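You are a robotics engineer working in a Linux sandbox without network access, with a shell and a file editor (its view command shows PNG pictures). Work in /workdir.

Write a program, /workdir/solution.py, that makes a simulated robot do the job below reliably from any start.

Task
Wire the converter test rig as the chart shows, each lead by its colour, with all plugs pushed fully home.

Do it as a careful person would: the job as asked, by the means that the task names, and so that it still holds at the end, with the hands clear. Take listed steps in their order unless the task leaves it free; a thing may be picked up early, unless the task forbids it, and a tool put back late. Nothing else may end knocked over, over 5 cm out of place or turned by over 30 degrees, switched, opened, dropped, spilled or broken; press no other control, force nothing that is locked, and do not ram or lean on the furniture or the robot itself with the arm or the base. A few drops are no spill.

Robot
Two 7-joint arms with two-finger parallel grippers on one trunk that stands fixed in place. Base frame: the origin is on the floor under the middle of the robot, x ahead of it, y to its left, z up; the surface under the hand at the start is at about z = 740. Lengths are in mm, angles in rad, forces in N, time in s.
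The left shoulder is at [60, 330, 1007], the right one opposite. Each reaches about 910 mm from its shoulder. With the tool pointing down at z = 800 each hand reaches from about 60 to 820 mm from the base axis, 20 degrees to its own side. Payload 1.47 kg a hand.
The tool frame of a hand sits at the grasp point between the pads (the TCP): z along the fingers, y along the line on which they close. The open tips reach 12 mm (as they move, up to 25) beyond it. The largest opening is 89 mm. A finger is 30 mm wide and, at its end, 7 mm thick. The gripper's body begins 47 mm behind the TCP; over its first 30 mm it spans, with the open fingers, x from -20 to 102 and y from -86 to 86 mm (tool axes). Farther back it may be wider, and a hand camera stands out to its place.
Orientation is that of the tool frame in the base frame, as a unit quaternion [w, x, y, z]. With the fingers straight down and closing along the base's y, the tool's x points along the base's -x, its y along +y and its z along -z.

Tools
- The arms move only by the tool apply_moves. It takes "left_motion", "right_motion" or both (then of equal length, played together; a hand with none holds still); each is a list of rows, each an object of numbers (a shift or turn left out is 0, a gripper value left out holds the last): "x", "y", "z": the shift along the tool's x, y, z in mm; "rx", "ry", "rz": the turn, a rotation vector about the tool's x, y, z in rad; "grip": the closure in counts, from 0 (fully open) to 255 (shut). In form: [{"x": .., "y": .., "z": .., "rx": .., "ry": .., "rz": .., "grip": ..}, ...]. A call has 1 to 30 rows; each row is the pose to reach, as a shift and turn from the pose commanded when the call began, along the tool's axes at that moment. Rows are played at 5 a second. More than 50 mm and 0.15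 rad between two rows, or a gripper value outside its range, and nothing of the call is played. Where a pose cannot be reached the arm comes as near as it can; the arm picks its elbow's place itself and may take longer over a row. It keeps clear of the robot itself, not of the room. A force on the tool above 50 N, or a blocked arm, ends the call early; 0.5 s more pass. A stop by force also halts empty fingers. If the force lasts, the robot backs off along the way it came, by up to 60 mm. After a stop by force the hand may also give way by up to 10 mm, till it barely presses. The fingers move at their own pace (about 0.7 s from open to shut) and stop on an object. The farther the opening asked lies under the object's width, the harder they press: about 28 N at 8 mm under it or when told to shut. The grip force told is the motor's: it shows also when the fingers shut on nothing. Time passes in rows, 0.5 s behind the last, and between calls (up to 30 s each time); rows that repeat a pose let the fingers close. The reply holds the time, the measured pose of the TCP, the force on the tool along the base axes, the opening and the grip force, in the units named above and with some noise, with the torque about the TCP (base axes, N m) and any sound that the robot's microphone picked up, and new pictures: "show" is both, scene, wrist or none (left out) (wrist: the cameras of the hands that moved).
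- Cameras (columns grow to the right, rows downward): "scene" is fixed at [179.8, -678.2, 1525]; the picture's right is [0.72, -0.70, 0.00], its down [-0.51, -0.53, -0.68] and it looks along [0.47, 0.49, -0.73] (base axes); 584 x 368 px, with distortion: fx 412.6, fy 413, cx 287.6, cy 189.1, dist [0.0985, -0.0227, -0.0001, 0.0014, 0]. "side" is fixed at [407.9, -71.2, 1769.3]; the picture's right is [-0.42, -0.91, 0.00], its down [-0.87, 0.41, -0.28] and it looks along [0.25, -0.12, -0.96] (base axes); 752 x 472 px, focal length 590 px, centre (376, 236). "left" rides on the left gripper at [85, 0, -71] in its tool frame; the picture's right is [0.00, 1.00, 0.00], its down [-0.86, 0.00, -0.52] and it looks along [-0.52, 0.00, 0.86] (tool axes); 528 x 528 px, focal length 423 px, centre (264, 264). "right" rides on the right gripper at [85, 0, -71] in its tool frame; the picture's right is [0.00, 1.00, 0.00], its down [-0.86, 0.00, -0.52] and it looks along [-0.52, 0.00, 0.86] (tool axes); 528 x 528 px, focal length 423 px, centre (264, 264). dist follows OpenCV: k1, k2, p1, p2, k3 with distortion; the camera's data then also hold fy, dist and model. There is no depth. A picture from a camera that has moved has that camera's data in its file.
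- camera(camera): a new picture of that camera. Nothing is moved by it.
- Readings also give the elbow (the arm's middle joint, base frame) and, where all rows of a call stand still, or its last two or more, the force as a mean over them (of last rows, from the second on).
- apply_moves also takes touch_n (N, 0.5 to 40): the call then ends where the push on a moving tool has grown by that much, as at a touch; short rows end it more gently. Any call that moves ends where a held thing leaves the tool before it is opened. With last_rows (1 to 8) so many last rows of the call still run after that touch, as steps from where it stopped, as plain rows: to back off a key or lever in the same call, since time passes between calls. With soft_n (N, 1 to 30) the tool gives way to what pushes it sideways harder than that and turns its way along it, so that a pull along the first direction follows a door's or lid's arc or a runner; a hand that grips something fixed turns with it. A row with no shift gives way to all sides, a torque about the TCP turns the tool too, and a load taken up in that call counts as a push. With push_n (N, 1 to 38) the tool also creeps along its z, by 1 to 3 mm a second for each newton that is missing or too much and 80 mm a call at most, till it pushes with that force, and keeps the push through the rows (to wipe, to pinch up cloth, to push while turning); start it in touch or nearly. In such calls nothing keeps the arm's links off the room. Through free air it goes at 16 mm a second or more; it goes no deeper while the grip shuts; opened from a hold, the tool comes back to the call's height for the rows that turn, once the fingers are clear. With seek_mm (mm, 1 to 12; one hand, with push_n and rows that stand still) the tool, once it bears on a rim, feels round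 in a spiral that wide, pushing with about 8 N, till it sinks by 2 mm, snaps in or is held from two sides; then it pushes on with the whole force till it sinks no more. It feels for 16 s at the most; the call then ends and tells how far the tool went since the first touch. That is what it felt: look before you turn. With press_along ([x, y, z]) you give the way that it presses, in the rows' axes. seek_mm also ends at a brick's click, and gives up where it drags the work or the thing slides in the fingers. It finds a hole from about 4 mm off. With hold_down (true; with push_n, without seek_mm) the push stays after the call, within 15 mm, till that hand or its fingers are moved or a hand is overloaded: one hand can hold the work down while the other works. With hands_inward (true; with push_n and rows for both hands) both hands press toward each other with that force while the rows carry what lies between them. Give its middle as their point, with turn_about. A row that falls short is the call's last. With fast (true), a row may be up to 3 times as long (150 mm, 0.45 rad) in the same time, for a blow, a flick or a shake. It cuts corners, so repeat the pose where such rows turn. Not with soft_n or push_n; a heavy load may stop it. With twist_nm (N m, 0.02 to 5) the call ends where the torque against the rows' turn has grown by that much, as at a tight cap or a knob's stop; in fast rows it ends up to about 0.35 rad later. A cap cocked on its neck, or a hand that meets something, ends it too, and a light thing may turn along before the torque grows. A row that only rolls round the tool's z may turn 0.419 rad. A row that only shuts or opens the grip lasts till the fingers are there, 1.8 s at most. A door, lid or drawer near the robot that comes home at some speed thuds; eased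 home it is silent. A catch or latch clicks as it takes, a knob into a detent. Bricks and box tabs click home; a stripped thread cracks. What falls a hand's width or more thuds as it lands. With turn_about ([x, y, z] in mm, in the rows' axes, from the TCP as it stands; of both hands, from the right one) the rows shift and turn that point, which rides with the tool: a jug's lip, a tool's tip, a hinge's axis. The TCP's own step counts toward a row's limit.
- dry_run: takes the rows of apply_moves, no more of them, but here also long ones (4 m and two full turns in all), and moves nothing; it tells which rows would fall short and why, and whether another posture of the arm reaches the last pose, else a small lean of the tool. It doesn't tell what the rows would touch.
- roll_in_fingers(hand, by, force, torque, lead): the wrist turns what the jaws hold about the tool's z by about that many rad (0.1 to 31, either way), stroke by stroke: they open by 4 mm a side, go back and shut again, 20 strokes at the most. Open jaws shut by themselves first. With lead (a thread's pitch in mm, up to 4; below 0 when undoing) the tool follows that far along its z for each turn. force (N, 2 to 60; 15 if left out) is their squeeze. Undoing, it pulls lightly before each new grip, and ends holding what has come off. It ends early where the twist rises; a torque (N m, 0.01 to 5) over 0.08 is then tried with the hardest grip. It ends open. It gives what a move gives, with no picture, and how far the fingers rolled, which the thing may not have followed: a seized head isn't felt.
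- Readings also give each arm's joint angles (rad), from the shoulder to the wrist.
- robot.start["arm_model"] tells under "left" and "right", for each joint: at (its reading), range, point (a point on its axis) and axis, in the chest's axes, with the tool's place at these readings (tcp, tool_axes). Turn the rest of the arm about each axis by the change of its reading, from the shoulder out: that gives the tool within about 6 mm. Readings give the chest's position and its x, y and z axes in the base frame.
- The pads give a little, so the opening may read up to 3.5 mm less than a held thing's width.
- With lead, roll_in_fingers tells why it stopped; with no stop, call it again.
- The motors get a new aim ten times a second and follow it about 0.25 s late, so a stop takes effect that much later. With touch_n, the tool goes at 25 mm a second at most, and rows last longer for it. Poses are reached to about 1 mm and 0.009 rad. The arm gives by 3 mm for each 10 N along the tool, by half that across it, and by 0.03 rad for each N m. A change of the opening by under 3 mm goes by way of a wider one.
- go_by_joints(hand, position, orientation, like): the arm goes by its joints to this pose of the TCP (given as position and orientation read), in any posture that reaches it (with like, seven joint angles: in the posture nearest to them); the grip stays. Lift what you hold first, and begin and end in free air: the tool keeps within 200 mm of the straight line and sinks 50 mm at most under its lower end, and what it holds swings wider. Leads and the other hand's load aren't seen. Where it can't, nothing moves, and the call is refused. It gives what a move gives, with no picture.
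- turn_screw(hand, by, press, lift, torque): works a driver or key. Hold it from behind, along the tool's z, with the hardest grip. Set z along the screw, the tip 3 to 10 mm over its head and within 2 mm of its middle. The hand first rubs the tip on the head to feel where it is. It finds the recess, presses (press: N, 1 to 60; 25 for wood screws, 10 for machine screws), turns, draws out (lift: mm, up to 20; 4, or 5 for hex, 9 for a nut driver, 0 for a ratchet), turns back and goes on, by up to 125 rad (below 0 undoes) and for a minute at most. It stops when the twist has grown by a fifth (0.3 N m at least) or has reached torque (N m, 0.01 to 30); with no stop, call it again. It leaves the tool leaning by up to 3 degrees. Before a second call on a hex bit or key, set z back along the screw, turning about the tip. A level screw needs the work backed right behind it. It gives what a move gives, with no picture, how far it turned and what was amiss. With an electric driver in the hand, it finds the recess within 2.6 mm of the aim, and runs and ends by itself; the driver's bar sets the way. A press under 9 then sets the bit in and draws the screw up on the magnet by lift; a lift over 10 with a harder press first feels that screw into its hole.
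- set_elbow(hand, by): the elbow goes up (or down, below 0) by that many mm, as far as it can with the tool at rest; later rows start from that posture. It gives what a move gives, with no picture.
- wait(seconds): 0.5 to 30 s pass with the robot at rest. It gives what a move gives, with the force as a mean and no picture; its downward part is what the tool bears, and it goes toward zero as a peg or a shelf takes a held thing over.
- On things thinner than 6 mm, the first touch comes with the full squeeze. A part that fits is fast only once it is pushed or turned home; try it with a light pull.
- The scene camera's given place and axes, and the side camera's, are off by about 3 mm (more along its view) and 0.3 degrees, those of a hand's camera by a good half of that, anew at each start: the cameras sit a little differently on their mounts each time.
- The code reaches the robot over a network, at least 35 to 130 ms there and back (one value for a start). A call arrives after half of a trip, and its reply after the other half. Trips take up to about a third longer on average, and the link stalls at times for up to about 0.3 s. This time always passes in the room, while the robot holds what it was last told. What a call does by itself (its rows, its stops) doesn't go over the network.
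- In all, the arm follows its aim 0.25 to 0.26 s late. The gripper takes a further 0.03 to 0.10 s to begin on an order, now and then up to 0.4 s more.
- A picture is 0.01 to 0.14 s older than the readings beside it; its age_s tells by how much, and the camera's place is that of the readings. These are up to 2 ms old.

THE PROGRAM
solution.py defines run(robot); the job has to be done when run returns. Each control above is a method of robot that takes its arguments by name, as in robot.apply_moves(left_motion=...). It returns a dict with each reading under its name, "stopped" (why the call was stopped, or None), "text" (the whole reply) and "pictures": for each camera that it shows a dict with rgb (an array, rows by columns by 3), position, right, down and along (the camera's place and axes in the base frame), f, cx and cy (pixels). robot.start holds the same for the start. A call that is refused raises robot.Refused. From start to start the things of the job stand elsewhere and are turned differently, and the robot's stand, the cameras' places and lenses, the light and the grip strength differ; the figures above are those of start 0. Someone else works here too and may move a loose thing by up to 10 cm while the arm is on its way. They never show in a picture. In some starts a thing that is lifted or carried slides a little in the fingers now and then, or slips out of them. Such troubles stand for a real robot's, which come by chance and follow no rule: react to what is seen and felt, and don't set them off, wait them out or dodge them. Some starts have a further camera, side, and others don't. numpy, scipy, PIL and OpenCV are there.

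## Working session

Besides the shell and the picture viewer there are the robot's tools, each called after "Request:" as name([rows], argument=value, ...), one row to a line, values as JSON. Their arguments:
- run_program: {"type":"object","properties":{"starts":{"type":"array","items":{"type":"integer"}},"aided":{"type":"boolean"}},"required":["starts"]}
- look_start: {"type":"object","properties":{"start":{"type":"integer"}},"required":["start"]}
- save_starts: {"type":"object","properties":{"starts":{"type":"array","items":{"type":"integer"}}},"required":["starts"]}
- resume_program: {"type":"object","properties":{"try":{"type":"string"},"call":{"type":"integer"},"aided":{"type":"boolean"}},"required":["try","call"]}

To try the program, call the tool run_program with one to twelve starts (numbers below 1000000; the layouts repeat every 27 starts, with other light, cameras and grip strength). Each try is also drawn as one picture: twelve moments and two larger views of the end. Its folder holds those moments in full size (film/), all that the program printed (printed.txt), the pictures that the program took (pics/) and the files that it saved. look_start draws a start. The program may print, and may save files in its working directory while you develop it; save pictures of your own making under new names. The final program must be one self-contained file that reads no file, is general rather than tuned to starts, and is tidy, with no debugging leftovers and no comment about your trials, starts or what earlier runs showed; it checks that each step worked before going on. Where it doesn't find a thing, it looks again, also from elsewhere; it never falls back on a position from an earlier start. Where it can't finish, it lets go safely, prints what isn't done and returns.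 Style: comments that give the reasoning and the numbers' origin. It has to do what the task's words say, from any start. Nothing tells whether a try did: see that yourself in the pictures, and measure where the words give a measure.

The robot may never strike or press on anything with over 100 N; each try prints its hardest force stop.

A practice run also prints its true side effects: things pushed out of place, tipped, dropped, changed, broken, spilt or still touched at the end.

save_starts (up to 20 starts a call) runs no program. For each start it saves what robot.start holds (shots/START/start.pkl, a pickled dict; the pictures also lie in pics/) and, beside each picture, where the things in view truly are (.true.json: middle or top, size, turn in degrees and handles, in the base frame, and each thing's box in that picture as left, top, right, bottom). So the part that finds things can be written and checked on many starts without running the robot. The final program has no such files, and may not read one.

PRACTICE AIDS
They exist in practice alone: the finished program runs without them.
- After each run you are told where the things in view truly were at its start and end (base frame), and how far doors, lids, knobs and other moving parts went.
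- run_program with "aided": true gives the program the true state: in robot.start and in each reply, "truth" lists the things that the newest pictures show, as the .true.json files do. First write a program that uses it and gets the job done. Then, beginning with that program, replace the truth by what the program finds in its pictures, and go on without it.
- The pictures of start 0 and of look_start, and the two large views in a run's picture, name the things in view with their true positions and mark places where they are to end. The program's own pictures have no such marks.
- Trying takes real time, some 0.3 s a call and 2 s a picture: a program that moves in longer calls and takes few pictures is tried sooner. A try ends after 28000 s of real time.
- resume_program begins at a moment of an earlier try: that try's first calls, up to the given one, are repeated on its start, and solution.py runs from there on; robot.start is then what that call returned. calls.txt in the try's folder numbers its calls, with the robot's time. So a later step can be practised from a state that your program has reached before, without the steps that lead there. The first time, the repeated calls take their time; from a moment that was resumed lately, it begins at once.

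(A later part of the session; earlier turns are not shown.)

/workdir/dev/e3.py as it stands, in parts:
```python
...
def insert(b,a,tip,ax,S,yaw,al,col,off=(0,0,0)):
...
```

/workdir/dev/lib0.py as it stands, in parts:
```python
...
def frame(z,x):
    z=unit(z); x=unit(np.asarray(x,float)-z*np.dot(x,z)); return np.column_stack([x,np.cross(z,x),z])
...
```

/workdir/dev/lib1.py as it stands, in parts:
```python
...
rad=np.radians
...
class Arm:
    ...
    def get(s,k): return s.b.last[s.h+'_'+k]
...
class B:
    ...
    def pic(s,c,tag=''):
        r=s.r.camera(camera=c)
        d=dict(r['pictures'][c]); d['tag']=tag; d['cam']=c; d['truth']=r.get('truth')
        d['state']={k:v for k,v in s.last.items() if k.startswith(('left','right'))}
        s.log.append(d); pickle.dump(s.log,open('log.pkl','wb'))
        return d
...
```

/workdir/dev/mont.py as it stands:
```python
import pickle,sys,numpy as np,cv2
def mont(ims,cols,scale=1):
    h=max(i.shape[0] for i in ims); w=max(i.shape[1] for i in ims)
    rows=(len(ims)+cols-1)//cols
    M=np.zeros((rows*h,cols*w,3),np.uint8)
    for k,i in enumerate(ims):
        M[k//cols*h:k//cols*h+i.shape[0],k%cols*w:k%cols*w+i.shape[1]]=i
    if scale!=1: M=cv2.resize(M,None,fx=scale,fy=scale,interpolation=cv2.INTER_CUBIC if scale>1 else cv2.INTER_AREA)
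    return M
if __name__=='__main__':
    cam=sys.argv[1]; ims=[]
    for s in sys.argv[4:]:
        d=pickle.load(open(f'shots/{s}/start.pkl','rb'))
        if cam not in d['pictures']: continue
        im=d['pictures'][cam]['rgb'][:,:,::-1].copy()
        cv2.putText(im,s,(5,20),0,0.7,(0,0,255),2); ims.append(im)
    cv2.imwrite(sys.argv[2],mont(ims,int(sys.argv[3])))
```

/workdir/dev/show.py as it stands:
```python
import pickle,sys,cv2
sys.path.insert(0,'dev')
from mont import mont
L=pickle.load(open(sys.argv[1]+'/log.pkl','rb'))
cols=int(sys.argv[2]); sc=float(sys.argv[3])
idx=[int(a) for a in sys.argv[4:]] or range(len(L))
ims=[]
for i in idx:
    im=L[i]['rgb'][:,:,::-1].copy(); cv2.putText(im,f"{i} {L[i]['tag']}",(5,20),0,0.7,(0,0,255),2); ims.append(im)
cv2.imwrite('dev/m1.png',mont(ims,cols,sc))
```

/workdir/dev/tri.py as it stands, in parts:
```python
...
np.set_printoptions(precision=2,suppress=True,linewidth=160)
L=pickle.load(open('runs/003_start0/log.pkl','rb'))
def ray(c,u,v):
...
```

Request:
run_program(starts=[0], aided=true)

```text
start 0: the program ran to its end; ended at 39 s after 29 calls; force stops 0; side effects: none; picture: runs/005_start0/film.png
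truly, at the start (base frame, mm): red patch lead middle [672.0, 57.0, 751.0]; red banana plug middle [579.0, 36.0, 754.0], turned -93.0 degrees; red banana plug middle [578.0, 76.0, 754.0], turned 91.0 degrees; yellow patch lead middle [560.0, -188.0, 751.0]; yellow banana plug middle [539.0, -95.0, 754.0], turned 177.0 degrees; yellow banana plug middle [579.0, -95.0, 754.0], turned 4.0 degrees; black patch lead middle [671.0, 142.0, 750.0]; black banana plug middle [558.0, 121.0, 754.0], turned -90.0 degrees; black banana plug middle [558.0, 161.0, 754.0], turned 91.0 degrees; green patch lead middle [677.0, -463.0, 751.0]; green banana plug middle [583.0, -484.0, 754.0], turned -96.0 degrees; green banana plug middle [583.0, -444.0, 754.0], turned 96.0 degrees; blue patch lead middle [683.0, -548.0, 751.0]; blue banana plug middle [584.0, -569.0, 754.0], turned -91.0 degrees; blue banana plug middle [584.0, -529.0, 754.0], turned -90.0 degrees; test rig kit board middle [660.0, -203.0, 744.0], turned -89.0 degrees
truly, at the end (base frame, mm): red patch lead middle [672.0, 57.0, 751.0]; red banana plug middle [579.0, 36.0, 754.0], turned -95.0 degrees; red banana plug middle [578.0, 76.0, 754.0], turned 91.0 degrees; yellow patch lead middle [699.0, -265.0, 816.0]; yellow banana plug middle [621.0, -184.0, 763.0], turned 7.0 degrees; yellow banana plug middle [741.0, -228.0, 805.0], turned -10.0 degrees; black patch lead middle [671.0, 142.0, 750.0]; black banana plug middle [558.0, 121.0, 754.0], turned -90.0 degrees; black banana plug middle [558.0, 161.0, 754.0], turned 91.0 degrees; green patch lead middle [677.0, -463.0, 751.0]; green banana plug middle [583.0, -484.0, 754.0], turned -136.0 degrees; green banana plug middle [583.0, -444.0, 754.0], turned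 93.0 degrees; blue patch lead middle [683.0, -548.0, 751.0]; blue banana plug middle [584.0, -569.0, 754.0], turned -91.0 degrees; blue banana plug middle [584.0, -529.0, 754.0], turned -91.0 degrees; test rig kit board middle [660.0, -203.0, 744.0], turned -89.0 degrees
867.0], -2.0, 0)] [ 740.61 -227.7   867.52]
right go [ 716.1 -229.7  840.4] err [0.7 0.  0.7] 0.005 q [ 0.82  0.99 -0.72  2.09  0.13 -0.89  0.59] F [0.2, -0.9, -0.9] w 12.5
   stopped: stopped in row 6 (right hand): the force on the tool changed by as much as was asked; the commanded pose now lies on the row's line, as far along as the tool got
right go [ 716.1 -229.7  824.4] err [ 0.2 -0.4 10.5] 0.002 q [ 0.81  1.   -0.71  2.09  0.14 -0.9   0.59] F [-0.1, -0.8, 1.8] w 12.5
tip at [ 0.24 -0.39  0.52]
   stopped: stopped in row 3 (right hand): it sank and bears again, or is held from two sides; the commanded pose is now the measured one
time_s: 33.3
left_position: [398.2, 203.3, 1050.6]
left_orientation: [0.0, 0.0, 1.0, 0.0]
left_ft_force: [-0.4, 0.9, 0.3]
left_mean force: [0.01, -0.06, -0.03]
left_ft_torque: [0.02, -0.01, 0.0]
left_width: 88.6
left_grip_force: 0.1
left_joint angles: [0.323, -0.401, 0.03, 2.194, 0.012, 1.349, -2.794]
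left_elbow: [-4.9, 352.0, 1296.3]
right_position: [717.1, -227.5, 815.3]
right_orientation: [0.004, 0.798, -0.002, 0.603]
right_ft_force: [0.7, -0.9, -0.7]
right_mean force: [-0.73, -0.59, 7.99]
right_ft_torque: [0.01, -0.08, 0.03]
right_width: 11.9
right_grip_force: 27.8
right_joint angles: [0.808, 1.124, -0.675, 2.026, 0.265, -0.981, 0.572]
right_elbow: [276.4, -151.3, 1095.1]
right joints allow a turn about the tool's z of: [4.887, -5.061]
the right tool went since the first touch: [0.2, 2.9, -19.3]
chest position: [-0.2, 0.1, 1007.0]
chest axes: [[1.0, 0.0, 0.0], [0.0, 1.0, 0.0], [0.0, 0.0, 1.0]]
heard: snap
stopped in row 3 (right hand): it sank and bears again, or is held from two sides; the commanded pose is now the measured one
tip at [  3.87   1.84 -17.28]
[([621.0, -184.0, 763.0], 7.0, 60), ([741.0, -228.0, 805.0], -10.0, 1)]
grip 185 25.0 0.2 [0.5, -0.3, 0.1]
[([621.0, -184.0, 763.0], 7.0, 60), ([741.0, -228.0, 805.0], -10.0, 0)]
right go [ 669.   -227.05  908.95] err [ 1.3  -1.25 -1.15] 0.002 q [ 0.96  0.78 -0.79  2.33  0.19 -0.96  0.49] F [0.1, -0.2, 0.2] w 25.0
[([621.0, -184.0, 763.0], 7.0, 60), ([741.0, -228.0, 805.0], -10.0, 0)]
right go [ 520. -130.  920.] err [1.9 0.4 0.6] 0.005 q [ 2.17  0.45 -1.67  2.44  0.52  0.31  0.14] F [-0.2, 0.7, -0.2] w 25.0
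[([621.0, -184.0, 763.0], 7.0, 60), ([741.0, -228.0, 805.0], -10.0, 0)] [{'name': 'yellow patch lead', 'centre': [699.0, -265.0, 816.0], 'corners': [[714.0, -314.0, 821.0], [743.0, -229.0, 847.0], [634.0, -201.0, 775.0], [684.0, -301.0, 801.0]], 'top_z': 853.0}]
```

```bash
cd /workdir; head -24 runs/005_start0/printed.txt | cut -c1-200; python3 dev/show.py runs/005_start0 4 0.8 1 2 3 4 5 7 8 12
```

```text
left go [ 400.  200. 1050.] err [-1.9  3.7  0.9] 0.003 q [ 0.32 -0.4   0.03  2.2   0.01  1.35 -2.8 ] F [-0.5, 0.0, 0.6] w 88.6
right go [ 520. -130.  900.] err [0.8 0.2 0.1] 0.004 q [ 1.18  0.22 -0.94  2.11  0.66  0.93  1.41] F [-0.4, 0.2, -0.7] w 88.7
right go [ 579.14 -108.62  845.78] err [ 1.16  1.12 -0.78] 0.005 q [ 0.99  0.56 -0.8   1.87  0.92  0.99  1.27] F [-0.2, -0.2, 0.2] w 27.6
right go [ 579.14 -108.62  783.78] err [-0.64 -0.48  0.92] 0.004 q [ 0.93  0.66 -0.71  1.89  1.03  0.9   1.17] F [-0.2, -0.3, 0.0] w 27.6
   stopped: stopped in row 6 (right hand): the force on the tool changed by as much as was asked; the commanded pose now lies on the row's line, as far along as the tool got
right go [ 579.14 -108.62  769.78] err [-1.04  0.72  6.82] 0.004 q [ 0.92  0.67 -0.7   1.89  1.04  0.89  1.16] F [0.0, -0.8, 0.5] w 27.6
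touch [-1.04  0.72  0.82]
right go [ 578.1 -107.9  777.4] err [ 0.6 -1.1  0.2] 0.0 q [ 0.92  0.67 -0.7   1.89  1.04  0.9   1.16] F [0.3, 0.7, -0.8] w 27.6
grip 255 12.5 28.3 [0.2, 0.7, 0.3]
tip [-29.81  -1.1   36.22] [-0.94 -0.    0.35]
right go [ 578.21 -108.13  877.51] err [-0.21 -0.67 -0.31] 0.004 q [ 1.    0.48 -0.81  1.87  0.83  1.01  1.34] F [-0.5, 0.3, -0.3] w 12.5
[([535.0, -95.0, 754.0], 4.0, 90), ([578.0, -95.0, 854.0], -172.0, 90)]
right go [ 716.1 -229.7  879.4] err [0.7 1.  0.9] 0.007 q [ 0.86  0.89 -0.77  2.14  0.09 -0.83  0.57] F [-1.0, -0.8, 0.8] w 12.5
[([620.0, -184.0, 762.0], 21.0, 62), ([740.0, -229.0, 867.0], -2.0, 0)] [ 740.61 -227.7   867.52]
right go [ 716.1 -229.7  840.4] err [0.7 0.  0.7] 0.005 q [ 0.82  0.99 -0.72  2.09  0.13 -0.89  0.59] F [0.2, -0.9, -0.9] w 12.5
   stopped: stopped in row 6 (right hand): the force on the tool changed by as much as was asked; the commanded pose now lies on the row's line, as far along as the tool got
right go [ 716.1 -229.7  824.4] err [ 0.2 -0.4 10.5] 0.002 q [ 0.81  1.   -0.71  2.09  0.14 -0.9   0.59] F [-0.1, -0.8, 1.8] w 12.5
tip at [ 0.24 -0.39  0.52]
   stopped: stopped in row 3 (right hand): it sank and bears again, or is held from two sides; the commanded pose is now the measured one
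time_s: 33.3
left_position: [398.2, 203.3, 1050.6]
left_orientation: [0.0, 0.0, 1.0, 0.0]
left_ft_force: [-0.4, 0.9, 0.3]
left_mean force: [0.01, -0.06, -0.03]
```

View /workdir/dev/m1.png

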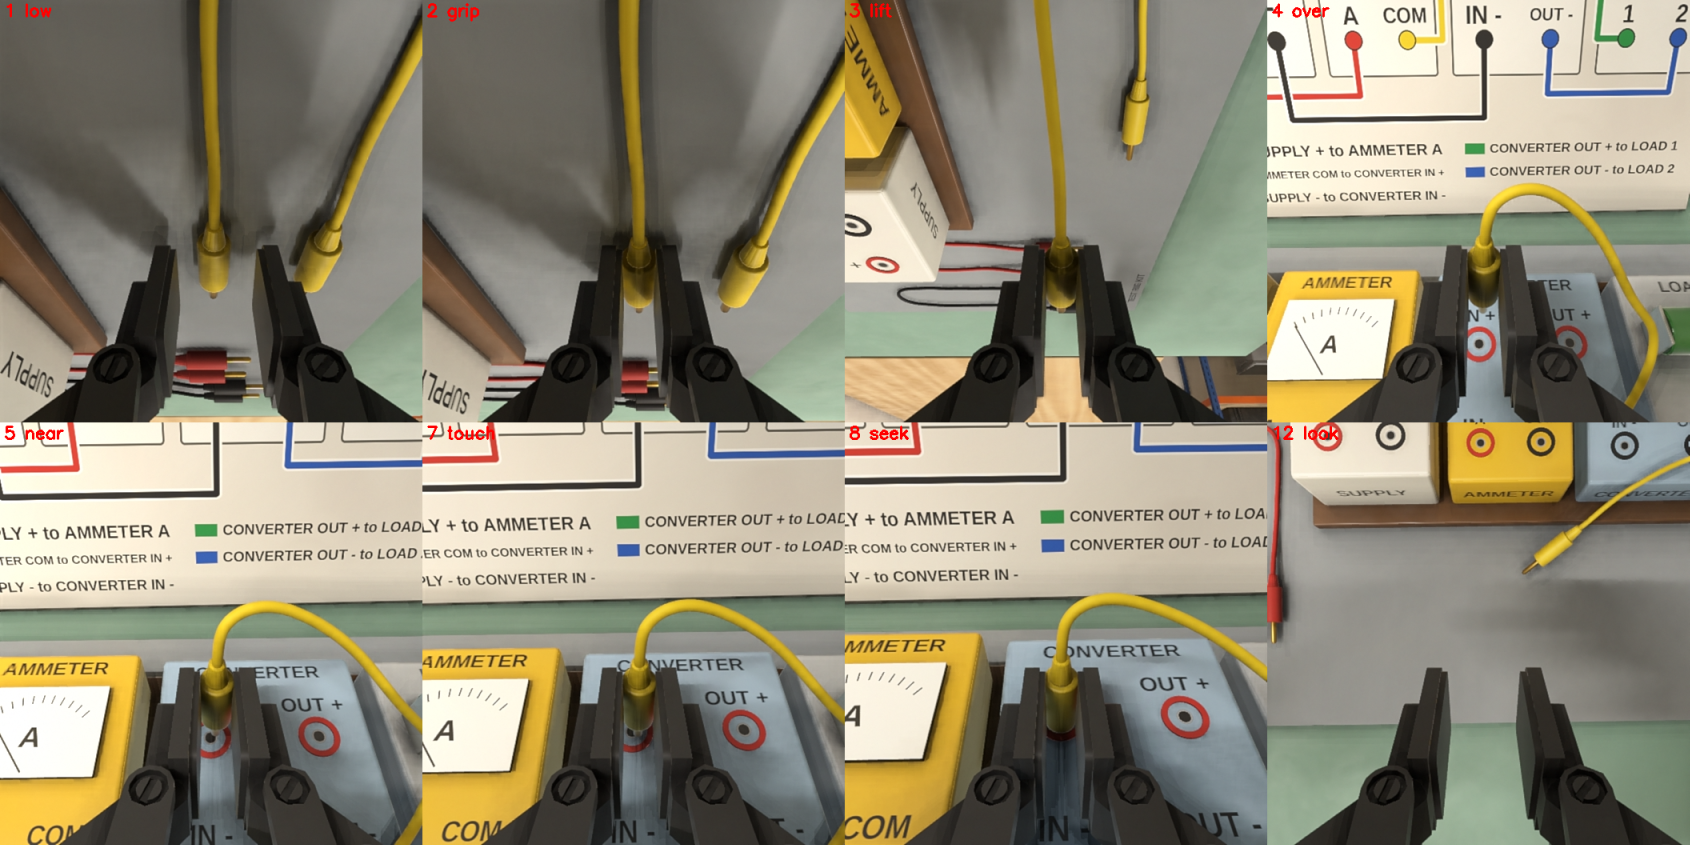

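```bash
cd /workdir; cat > dev/ortho2.py <<'E'
import pickle,numpy as np,cv2
from scipy.spatial.transform import Rotation as Rot
np.set_printoptions(precision=4,suppress=True,linewidth=160)
for h in ('left','right'):
    o=[]
    for s in range(40):
        d=pickle.load(open(f'shots/{s}/start.pkl','rb')); q=d[h+'_orientation'];T=Rot.from_quat([*q[1:],q[0]]).as_matrix();c=d['pictures'][h]
        o.append(np.r_[T.T@(c['position']-d[h+'_position']),T.T@c['along'],T.T@c['right']])
    print(np.mean(o,0),np.std(o,0))
L=pickle.load(open('runs/003_start0/log.pkl','rb'))
a=np.radians(0.58);R=np.array([[np.cos(a),-np.sin(a),0],[np.sin(a),np.cos(a),0],[0,0,1]]);O=np.array([684.5,-205.75,748])
def ortho(d,z,yr,xr=(-50,130),k=3):
    yy,xx=np.meshgrid(np.arange(yr[1],yr[0],-1/k),np.arange(xr[1],xr[0],-1/k))
    X=np.stack([xx,yy,0*xx+z],-1)
    W=X@R.T+O-d['position'];w=W@d['along']
    im=cv2.remap(d['rgb'][:,:,::-1],(W@d['right']/w*d['f']+d['cx']-.5).astype('f'),(W@d['down']/w*d['f']+d['cy']-.5).astype('f'),cv2.INTER_CUBIC)
    for y in range(yr[0],yr[1],10):
        cv2.line(im,((yr[1]-y)*k,0),((yr[1]-y)*k,im.shape[0]),(255,0,0) if y%50==0 else (255,200,100),1)
        if y%50==0: cv2.putText(im,str(y),((yr[1]-y)*k,12),0,.45,(0,0,255),1)
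    for x in range(xr[0],xr[1],10):
        cv2.line(im,(0,(xr[1]-x)*k),(im.shape[1],(xr[1]-x)*k),(255,0,0) if x%50==0 else (255,200,100),1)
        if x%50==0:cv2.putText(im,str(x),(0,(xr[1]-x)*k),0,.45,(0,0,255),1)
    return im
A=np.hstack([ortho(L[0],62,(90,210)),ortho(L[1],52,(0,110)),ortho(L[2],46,(-110,10)),ortho(L[3],42,(-210,-100))])
B=np.hstack([ortho(L[5],12,(110,230)),ortho(L[3],12,(-220,-110)),ortho(L[3],56,(-210,-90)),ortho(L[4],56,(-210,-100))])
cv2.imwrite('dev/m1.png',np.vstack([A,B]))
E
python3 dev/ortho2.py
```

```text
[ 85.006   -0.0046 -70.2771  -0.517   -0.0001   0.856    0.0001   1.       0.0002] [0.386  0.3614 0.1652 0.0007 0.0011 0.0004 0.0013 0.     0.0009]
[ 85.1109   0.1197 -70.5795  -0.517   -0.0001   0.856    0.0002   1.       0.0002] [0.1916 0.266  0.1583 0.0007 0.001  0.0004 0.0011 0.     0.0008]
```

View /workdir/dev/m1.png

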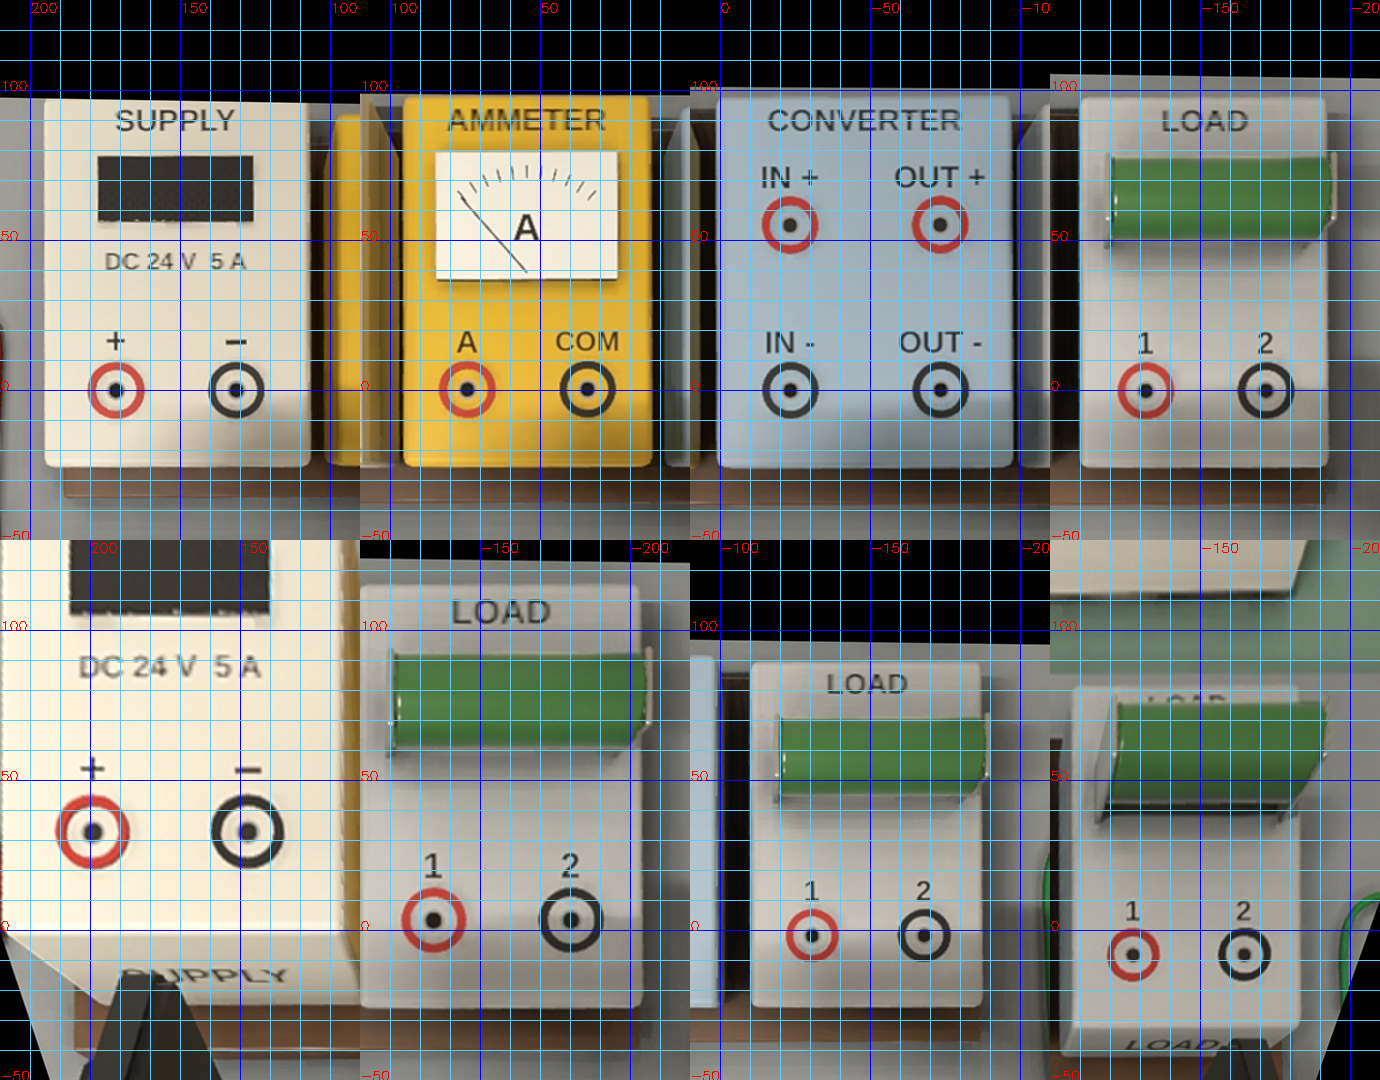

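```bash
cd /workdir; cat > dev/truth.py <<'E'
import pickle,json,glob,numpy as np
def load(s):
    d=pickle.load(open(f'/workdir/shots/{s}/start.pkl','rb')); th={}
    for f in glob.glob(f'/workdir/shots/{s}/pics/*.true.json'):
        for t in json.load(open(f))['things']: th[(t['name'],tuple(t['centre']))]=t
    pl=[(t['name'].split()[0],np.array(t['centre'])) for t in th.values() if 'plug' in t['name']]
    m=lambda c:np.mean([p for n,p in pl if n==c],0)
    v=m('red')-m('green'); yaw=np.arctan2(v[1],v[0])-np.pi/2
    R=np.array([[np.cos(yaw),-np.sin(yaw),0],[np.sin(yaw),np.cos(yaw),0],[0,0,1]])
    o=(m('red')+m('green'))/2+R@[79.5+25,0,-6]
    return d,[(n,p,R@([0,1,0] if n=='yellow' else [-1,0,0])) for n,p in pl],o,yaw,R
E
cat > dev/col.py <<'E'
import sys;sys.path.insert(0,'dev')
from truth import *
np.set_printoptions(precision=2,suppress=True,linewidth=160)
import cv2
def px(c,P):
    W=np.atleast_2d(P)-c['position'];w=W@c['along'];u=W@c['right']/w*c['f']+c['cx'];v=W@c['down']/w*c['f']+c['cy']
    ok=(u>3)&(u<524)&(v>3)&(v<524)&~((v>320)&((u<110)|(u>410)))
    return c['rgb'][v[ok].astype(int),u[ok].astype(int)].astype(float)
acc={}
for s in range(40):
    d,pl,o,yaw,R=load(s)
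    for h in('left','right'):
        c=d['pictures'][h]
        g=np.array([[x,y,0] for x in range(-190,-50,10) for y in range(-380,380,10)])@R.T+o
        b=px(c,g)
        if len(b)<20: continue
        w=np.median(b,0); acc.setdefault('board',[]).append(w)
        for n,p,a in pl:
            for nm,P in((n,[p+a*t for t in range(-14,8,2)]),('pin',[p+a*t for t in range(15,26,1)]),('flank',[p+a*t+np.cross(a,[0,0,1])*k for t in range(-14,8,4) for k in(-9,9)])):
                v=px(c,np.array(P))
                if len(v)>5: acc.setdefault(nm,[]).append(np.median(v,0)/w)
        for nm,P in(('mat',[[-230,y,-8] for y in range(-300,300,20)]),('amm',[[-20,y,52] for y in range(20,90,5)]),('conv',[[x,-50,46] for x in range(-20,50,5)]),('base',[[-33,y,12] for y in range(-190,190,10)])):
            v=px(c,np.array(P)@R.T+o)
            if len(v)>5: acc.setdefault(nm,[]).append(np.median(v,0)/w)
for k,v in acc.items():
    v=np.array(v); n=v/v.max(1,keepdims=True)
    print(k,len(v),'max',np.percentile(v.max(1),[0,5,50,95,100]),'chroma',*np.percentile(n,[1,50,99],axis=0))
E
python3 dev/col.py
```

```text
board 80 max [ 97.   112.95 134.   156.05 177.  ] chroma [0.83 0.92 0.87] [0.97 0.98 1.  ] [1. 1. 1.]
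red 84 max [0.77 1.17 1.4  1.48 1.53] chroma [1.   0.29 0.26] [1.   0.31 0.27] [1.   0.34 0.31]
pin 417 max [0.35 0.65 0.98 1.57 2.11] chroma [1.   0.74 0.2 ] [1.   0.82 0.51] [1.   0.99 0.99]
flank 427 max [0.4  0.56 0.78 0.99 1.15] chroma [0.65 0.67 0.57] [0.98 0.98 1.  ] [1. 1. 1.]
yellow 116 max [1.19 1.32 1.53 1.75 1.92] chroma [1.   0.84 0.2 ] [1.   0.85 0.25] [1.   0.88 0.38]
black 80 max [0.3  0.32 0.38 0.43 0.44] chroma [0.96 0.94 0.91] [1.   0.97 0.96] [1. 1. 1.]
mat 72 max [0.9  0.96 1.15 1.23 1.26] chroma [0.82 1.   0.87] [0.84 1.   0.89] [0.87 1.   0.91]
base 76 max [0.39 0.46 0.59 0.68 0.72] chroma [1.   0.67 0.42] [1.   0.71 0.48] [1.   0.74 0.54]
green 75 max [0.62 0.72 0.95 1.07 1.1 ] chroma [0.38 1.   0.51] [0.41 1.   0.53] [0.44 1.   0.55]
blue 69 max [0.67 0.77 1.07 1.28 1.31] chroma [0.3  0.51 1.  ] [0.34 0.53 1.  ] [0.37 0.55 1.  ]
amm 34 max [1.16 1.25 1.48 1.84 1.9 ] chroma [1.   0.78 0.23] [1.   0.79 0.25] [1.   0.82 0.27]
conv 34 max [1.12 1.16 1.39 1.64 1.7 ] chroma [0.81 0.9  1.  ] [0.83 0.92 1.  ] [0.86 0.93 1.  ]
```

```bash
cd /workdir; python3 - <<'E'
import pickle,cv2,numpy as np
L=pickle.load(open('/workdir/runs/005_start0/log.pkl','rb'))
cv2.imwrite('/workdir/dev/m1.png',np.hstack([cv2.resize(L[i]['rgb'][270:460,220:320,::-1],None,fx=3.6,fy=3.6,interpolation=cv2.INTER_CUBIC) for i in (2,4,5,7,8)]))
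E
```

```text
(no output)
```

View /workdir/dev/m1.png

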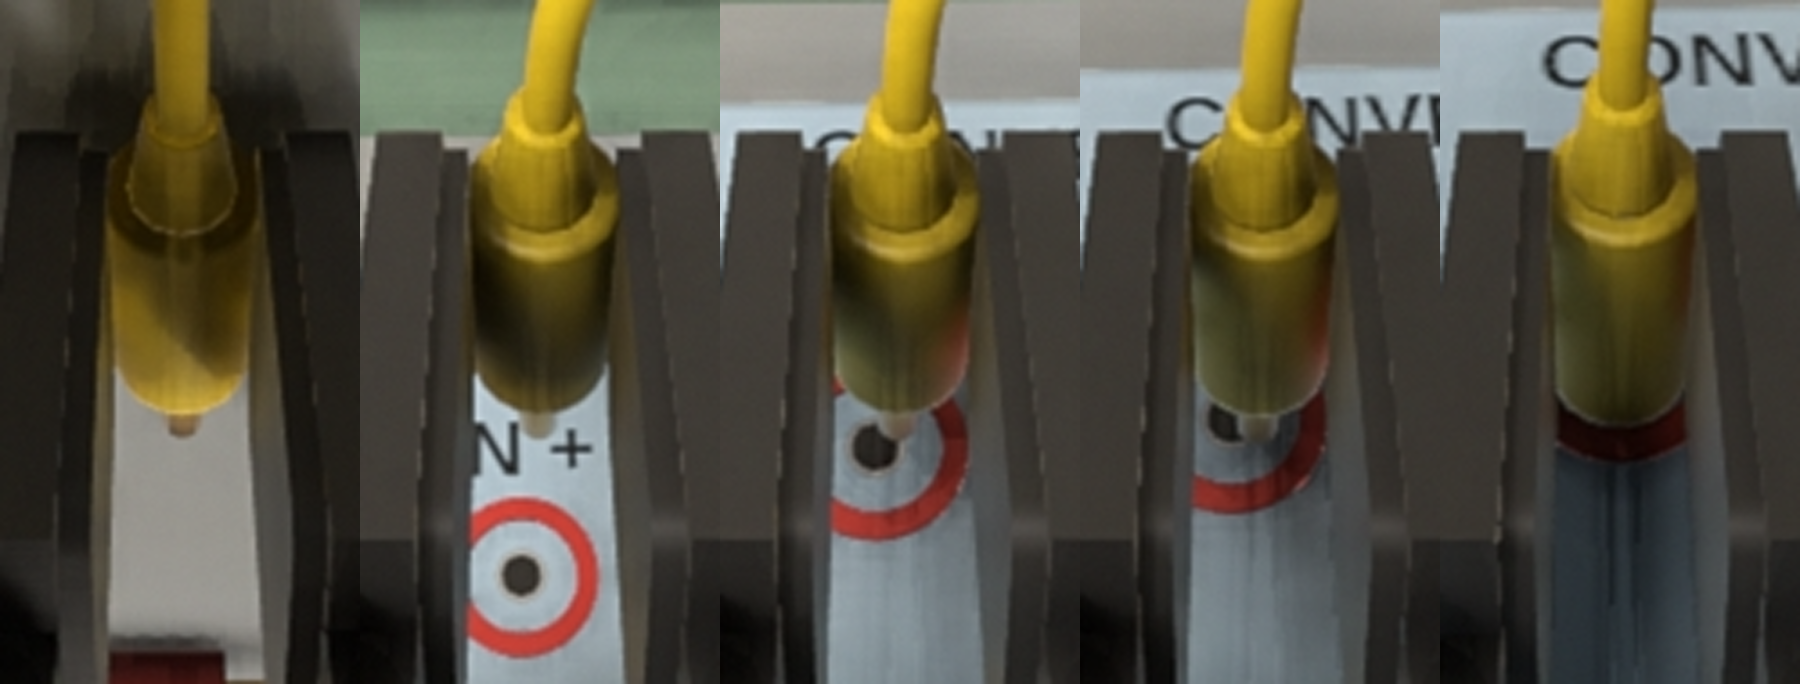

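```bash
mkdir -p /workdir/src; cd /workdir; cat > src/a_model.py <<'E'
"""Wire the converter test rig: five patch leads, ten banana plugs.

The plugs lie flat and the sockets face up, so every plug has to be turned by a
right angle.  A hand takes it by the body, leaning a little over the cable, and
then lies down nearly level over the rig, which stands the plug upright.  The
hand camera finds the plug, the grip and the socket; the force sensor finds the
board, the panel and the hole.

Units: mm, N, s; angles in degrees unless they are joint angles.
"""
import cv2
import numpy as np
from scipy.optimize import least_squares
from scipy.spatial.transform import Rotation

UP = np.array([0.0, 0.0, 1.0])

# ---------------------------------------------------------------------------
# The kit, measured from close pictures.  Rig frame: the origin lies on the
# board under the middle of the front row of sockets; x runs to the back of the
# rig, y to the left and z up.
# ---------------------------------------------------------------------------
SOCKETS = {
    "SUPPLY +": (0, 170, 62), "SUPPLY -": (0, 130, 62),
    "AMMETER A": (0, 73, 52), "AMMETER COM": (0, 33, 52),
    "CONVERTER IN +": (55, -25, 46), "CONVERTER IN -": (0, -25, 46),
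    "CONVERTER OUT +": (55, -75, 46), "CONVERTER OUT -": (0, -75, 46),
    "LOAD 1": (0, -133, 42), "LOAD 2": (0, -173, 42),
}
RING_INNER, RING_OUTER = 7.0, 9.5  # radii of the ring printed round each hole
# Solid parts as (lowest corner, highest corner).
SOLIDS = {
    "board": ((-200, -390, -8), (150, 390, 0)),
    "plinth": ((-38, -206, 0), (110, 206, 12)),
    "supply": ((-26, 105, 0), (98, 195, 62)),
    "ammeter": ((-26, 11, 0), (98, 95, 52)),
    "converter": ((-26, -100, 0), (98, 0, 46)),
    "load": ((-26, -195, 0), (98, -111, 42)),
    "resistor": ((45, -188, 0), (73, -118, 72)),
    "chart": ((190, -200, 0), (320, 200, 260)),
}
BOARD_HEIGHT = 748.0  # first guess only: the stated table height plus the board

# A plug, along its axis from its middle towards the pin.
PIN_TIP, SHOULDER, BODY_END, TAIL_END = 27.5, 10.5, -17.5, -27.5
BODY_RADIUS, PIN_RADIUS = 6.0, 2.0
TAIL_RADII = (4.0, 2.7)  # at the body and at the cable
PIN_LENGTH = PIN_TIP - SHOULDER

# Hue of each plastic as r, g, b over the largest of the three, once the board's
# grey has been made neutral.  That takes out the light and the camera's cast.
HUES = {"red": (1, 0.31, 0.27), "yellow": (1, 0.85, 0.25),
        "green": (0.41, 1, 0.53), "blue": (0.34, 0.53, 1)}

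# The hand camera in the tool frame: its place and, as rows, right, down, along.
CAMERA_PLACE = np.array([85.0, 0.0, -70.4])
CAMERA_AXES = np.array([[0, 1, 0], [-0.856, 0, -0.517], [-0.517, 0, 0.856]])
# A finger pad spans x = -15..15 and ends at z = 25.3 when nearly shut (found by
# touching the board); its corners are rounded.
PAD_HALF, PAD_END, PAD_ROUND = 15.0, 25.3, 4.0


def unit(v):
    v = np.asarray(v, float)
    return v / np.maximum(np.linalg.norm(v, axis=-1, keepdims=True), 1e-9)


def turn(vector):
    """Matrix of a rotation vector in rad."""
    return Rotation.from_rotvec(vector).as_matrix()


def turn_between(a, b):
    """Rotation vector, in the axes of frame a, that takes a to b."""
    return Rotation.from_matrix(a.T @ b).as_rotvec()


def heading(yaw, rise=0.0):
    """Unit vector(s) with the given bearing and elevation."""
    yaw, rise = np.broadcast_arrays(np.radians(yaw), np.radians(rise))
    return np.stack([np.cos(yaw) * np.cos(rise), np.sin(yaw) * np.cos(rise), np.sin(rise)], -1)


def bearing(v):
    return float(np.degrees(np.arctan2(v[1], v[0])))


def wrap(angle):
    return (angle + 180.0) % 360.0 - 180.0


def attitude(yaw, tilt):
    """Tool axes with the camera's side towards yaw and the fingers swung from
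    straight down towards that side by tilt."""
    x, z = heading(yaw, tilt), heading(yaw, tilt - 90.0)
    return np.column_stack([x, np.cross(z, x), z])


def ramp(x, zero, one):
    return np.clip((x - zero) / (one - zero), 0.0, 1.0)


def box_distance(points, low, high):
    """Signed distance of points from a box; negative inside."""
    low, high = np.asarray(low, float), np.asarray(high, float)
    q = np.abs(points - (low + high) / 2) - (high - low) / 2
    return np.linalg.norm(np.maximum(q, 0), axis=-1) + np.minimum(q.max(-1), 0)


class Rig:
    """Where the rig stands."""

    def __init__(self, origin, yaw):
        self.origin, self.yaw = np.array(origin, float), float(yaw)
        self.axes = turn(UP * np.radians(yaw))

    def to_base(self, points):
        return np.asarray(points, float) @ self.axes.T + self.origin

    def to_rig(self, points):
        return (np.asarray(points, float) - self.origin) @ self.axes

    def socket(self, name):
        return self.to_base(SOCKETS[name])

    def distance(self, points, skip=()):
        """Distance of points from the nearest solid part."""
        local = self.to_rig(points)
        return np.min([box_distance(local, *box) for name, box in SOLIDS.items() if name not in skip], axis=0)

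    def hides(self, eye, points):
        """Which points have a solid part between them and the eye."""
        start = self.to_rig(eye)
        step = self.to_rig(points) - start
        step = np.where(np.abs(step) < 1e-6, 1e-6, step)
        hidden = np.zeros(step.shape[:-1], bool)
        for low, high in SOLIDS.values():
            a, b = (np.add(low, 1.5) - start) / step, (np.add(high, -1.5) - start) / step
            enter, leave = np.minimum(a, b).max(-1), np.maximum(a, b).min(-1)
            hidden |= (enter < leave) & (enter < 1) & (leave > 0)
        return hidden


class Plug:
    """A plug's middle and the direction in which its pin points."""

    def __init__(self, middle, axis, score=0.0):
        self.middle, self.axis, self.score = np.array(middle, float), unit(axis), score

    def at(self, along):
        return self.middle + along * self.axis

    def moved(self, place, axes):
        return Plug(place + axes @ self.middle, axes @ self.axis, self.score)

    def seen_from(self, place, axes):
        return Plug(axes.T @ (self.middle - place), axes.T @ self.axis, self.score)

E
cat > src/b_vision.py <<'E'

# ---------------------------------------------------------------------------
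# Seeing
# ---------------------------------------------------------------------------
class View:
    """One picture and its camera.  For a hand camera, opening is that of the
    fingers, and mount the correction of its place (3 mm, 3 rad; camera axes)."""

    def __init__(self, picture, camera, opening=None, mount=None):
        self.camera, self.opening = camera, opening
        self.rgb = np.asarray(picture["rgb"], np.float32)
        self.focal = np.array([picture["f"], picture.get("fy", picture["f"])], float)
        self.centre = np.array([picture["cx"], picture["cy"]], float) - 0.5  # pixel middles
        self.dist = picture.get("dist")
        self.told_place = np.array(picture["position"], float)
        self.told_axes = np.array([picture["right"], picture["down"], picture["along"]], float)
        self.remount(np.zeros(6) if mount is None else mount)
        self.white = np.full(3, 135.0, np.float32)
        self.maps = {}

    def remount(self, mount):
        self.place = self.told_place + self.told_axes.T @ mount[:3]
        self.axes = turn(mount[3:]) @ self.told_axes

    def tool_pose(self):
        """Pose of the hand that carries this camera."""
        axes = self.told_axes.T @ CAMERA_AXES
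        return self.told_place - axes @ CAMERA_PLACE, axes

    def project(self, points):
        local = (np.asarray(points, float) - self.place) @ self.axes.T
        depth = local[..., 2:]
        xy = local[..., :2] / np.maximum(depth, 1.0)
        if self.dist is not None:
            k1, k2, p1, p2, k3 = self.dist
            x, y = np.clip(xy[..., 0], -1.2, 1.2), np.clip(xy[..., 1], -1.2, 1.2)
            r = x * x + y * y
            k = 1 + r * (k1 + r * (k2 + r * k3))
            xy = np.stack([x * k + 2 * p1 * x * y + p2 * (r + 2 * x * x),
                           y * k + p1 * (r + 2 * y * y) + 2 * p2 * x * y], -1)
        return np.where(depth > 1.0, xy * self.focal + self.centre, -1e4)

    def ray(self, pixel):
        """Direction of a pixel; for the hand cameras, which do not distort."""
        return unit(np.append((np.asarray(pixel) - self.centre) / self.focal, 1.0) @ self.axes)

    def sample(self, image, points, outside=0.0):
        return sample_pixels(image, self.project(points), outside)

    def balance(self, rig, fallback):
        """Take white from the board; returns it for pictures that show no board."""
        x, y = np.meshgrid(np.arange(-195, 150, 8.0), np.arange(-385, 390, 8.0))
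        points = rig.to_base(np.stack([x, y, np.zeros_like(x)], -1).reshape(-1, 3))
        points = points[(rig.distance(points, skip=("board",)) > 15) & ~rig.hides(self.place, points)]
        points = points[self.sample(self.clear(), points) > 0.9]
        self.white = fallback
        if len(points) > 80:
            colours = self.sample(self.rgb, points)
            level = colours.sum(1)
            self.white = np.median(colours[level >= np.percentile(level, 35)], axis=0)
        self.maps = {"clear": self.clear()}
        return self.white

    def clear(self):
        """1 where the room shows, 0 where this hand's own fingers do."""
        if "clear" not in self.maps:
            mask = np.ones(self.rgb.shape[:2], np.float32)
            if self.opening is not None:
                place, axes = self.tool_pose()
                for low, high in finger_boxes(self.opening):
                    corners = np.array(np.meshgrid(*zip(low, high))).reshape(3, -1).T
                    pixels = self.project(place + corners @ axes.T)
                    cv2.fillConvexPoly(mask, cv2.convexHull(np.round(pixels).astype(np.int32)), 0.0)
                mask = cv2.erode(mask, np.ones((7, 7), np.uint8))
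            self.maps["clear"] = mask
        return self.maps["clear"]

    def likeness(self, colour):
        """How much each pixel looks like that plastic or like a brass pin, 0 to 1."""
        if colour not in self.maps:
            rgb = cv2.GaussianBlur(self.rgb, (0, 0), 0.6) / self.white
            level = np.maximum(rgb.max(2), 0.12)
            hue = rgb / level[..., None]
            if colour == "black":
                # Black plastic has 0.3 to 0.45 of the board's brightness, a shadow 0.55 or more.
                value = ramp(level, 0.68, 0.40) * ramp(np.ptp(rgb, axis=2) / level, 0.42, 0.25)
            elif colour == "brass":
                value = ramp(hue[..., 0] - hue[..., 2], 0.1, 0.45) * ramp(hue[..., 1], 0.45, 0.65)
            else:
                # Mixed with grey, a hue moves along a line; far from the line it is another one.
                line = np.array(HUES[colour], np.float32) - 1
                share = (hue - 1) @ line / (line @ line)
                aside = np.linalg.norm(hue - 1 - share[..., None] * line, axis=2)
                value = ramp(share, 0.3, 0.8) * ramp(aside, 0.26, 0.14)
            self.maps[colour] = value.astype(np.float32)
        return self.maps[colour]


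def sample_pixels(image, pixels, outside=0.0):
    """Bilinear samples of an image at an array of (column, row) of any shape."""
    flat = np.clip(pixels, -1e4, 1e4).astype(np.float32).reshape(-1, 2)
    count, width = len(flat), 4096  # remap takes no side over 32767
    grid = np.zeros((count // width + 1, min(width, count + 1), 2), np.float32)
    grid.reshape(-1, 2)[:count] = flat
    values = cv2.remap(image, grid, None, cv2.INTER_LINEAR, borderValue=(outside,) * 3)
    return values.reshape((-1,) + image.shape[2:])[:count].reshape(pixels.shape[:-1] + image.shape[2:])


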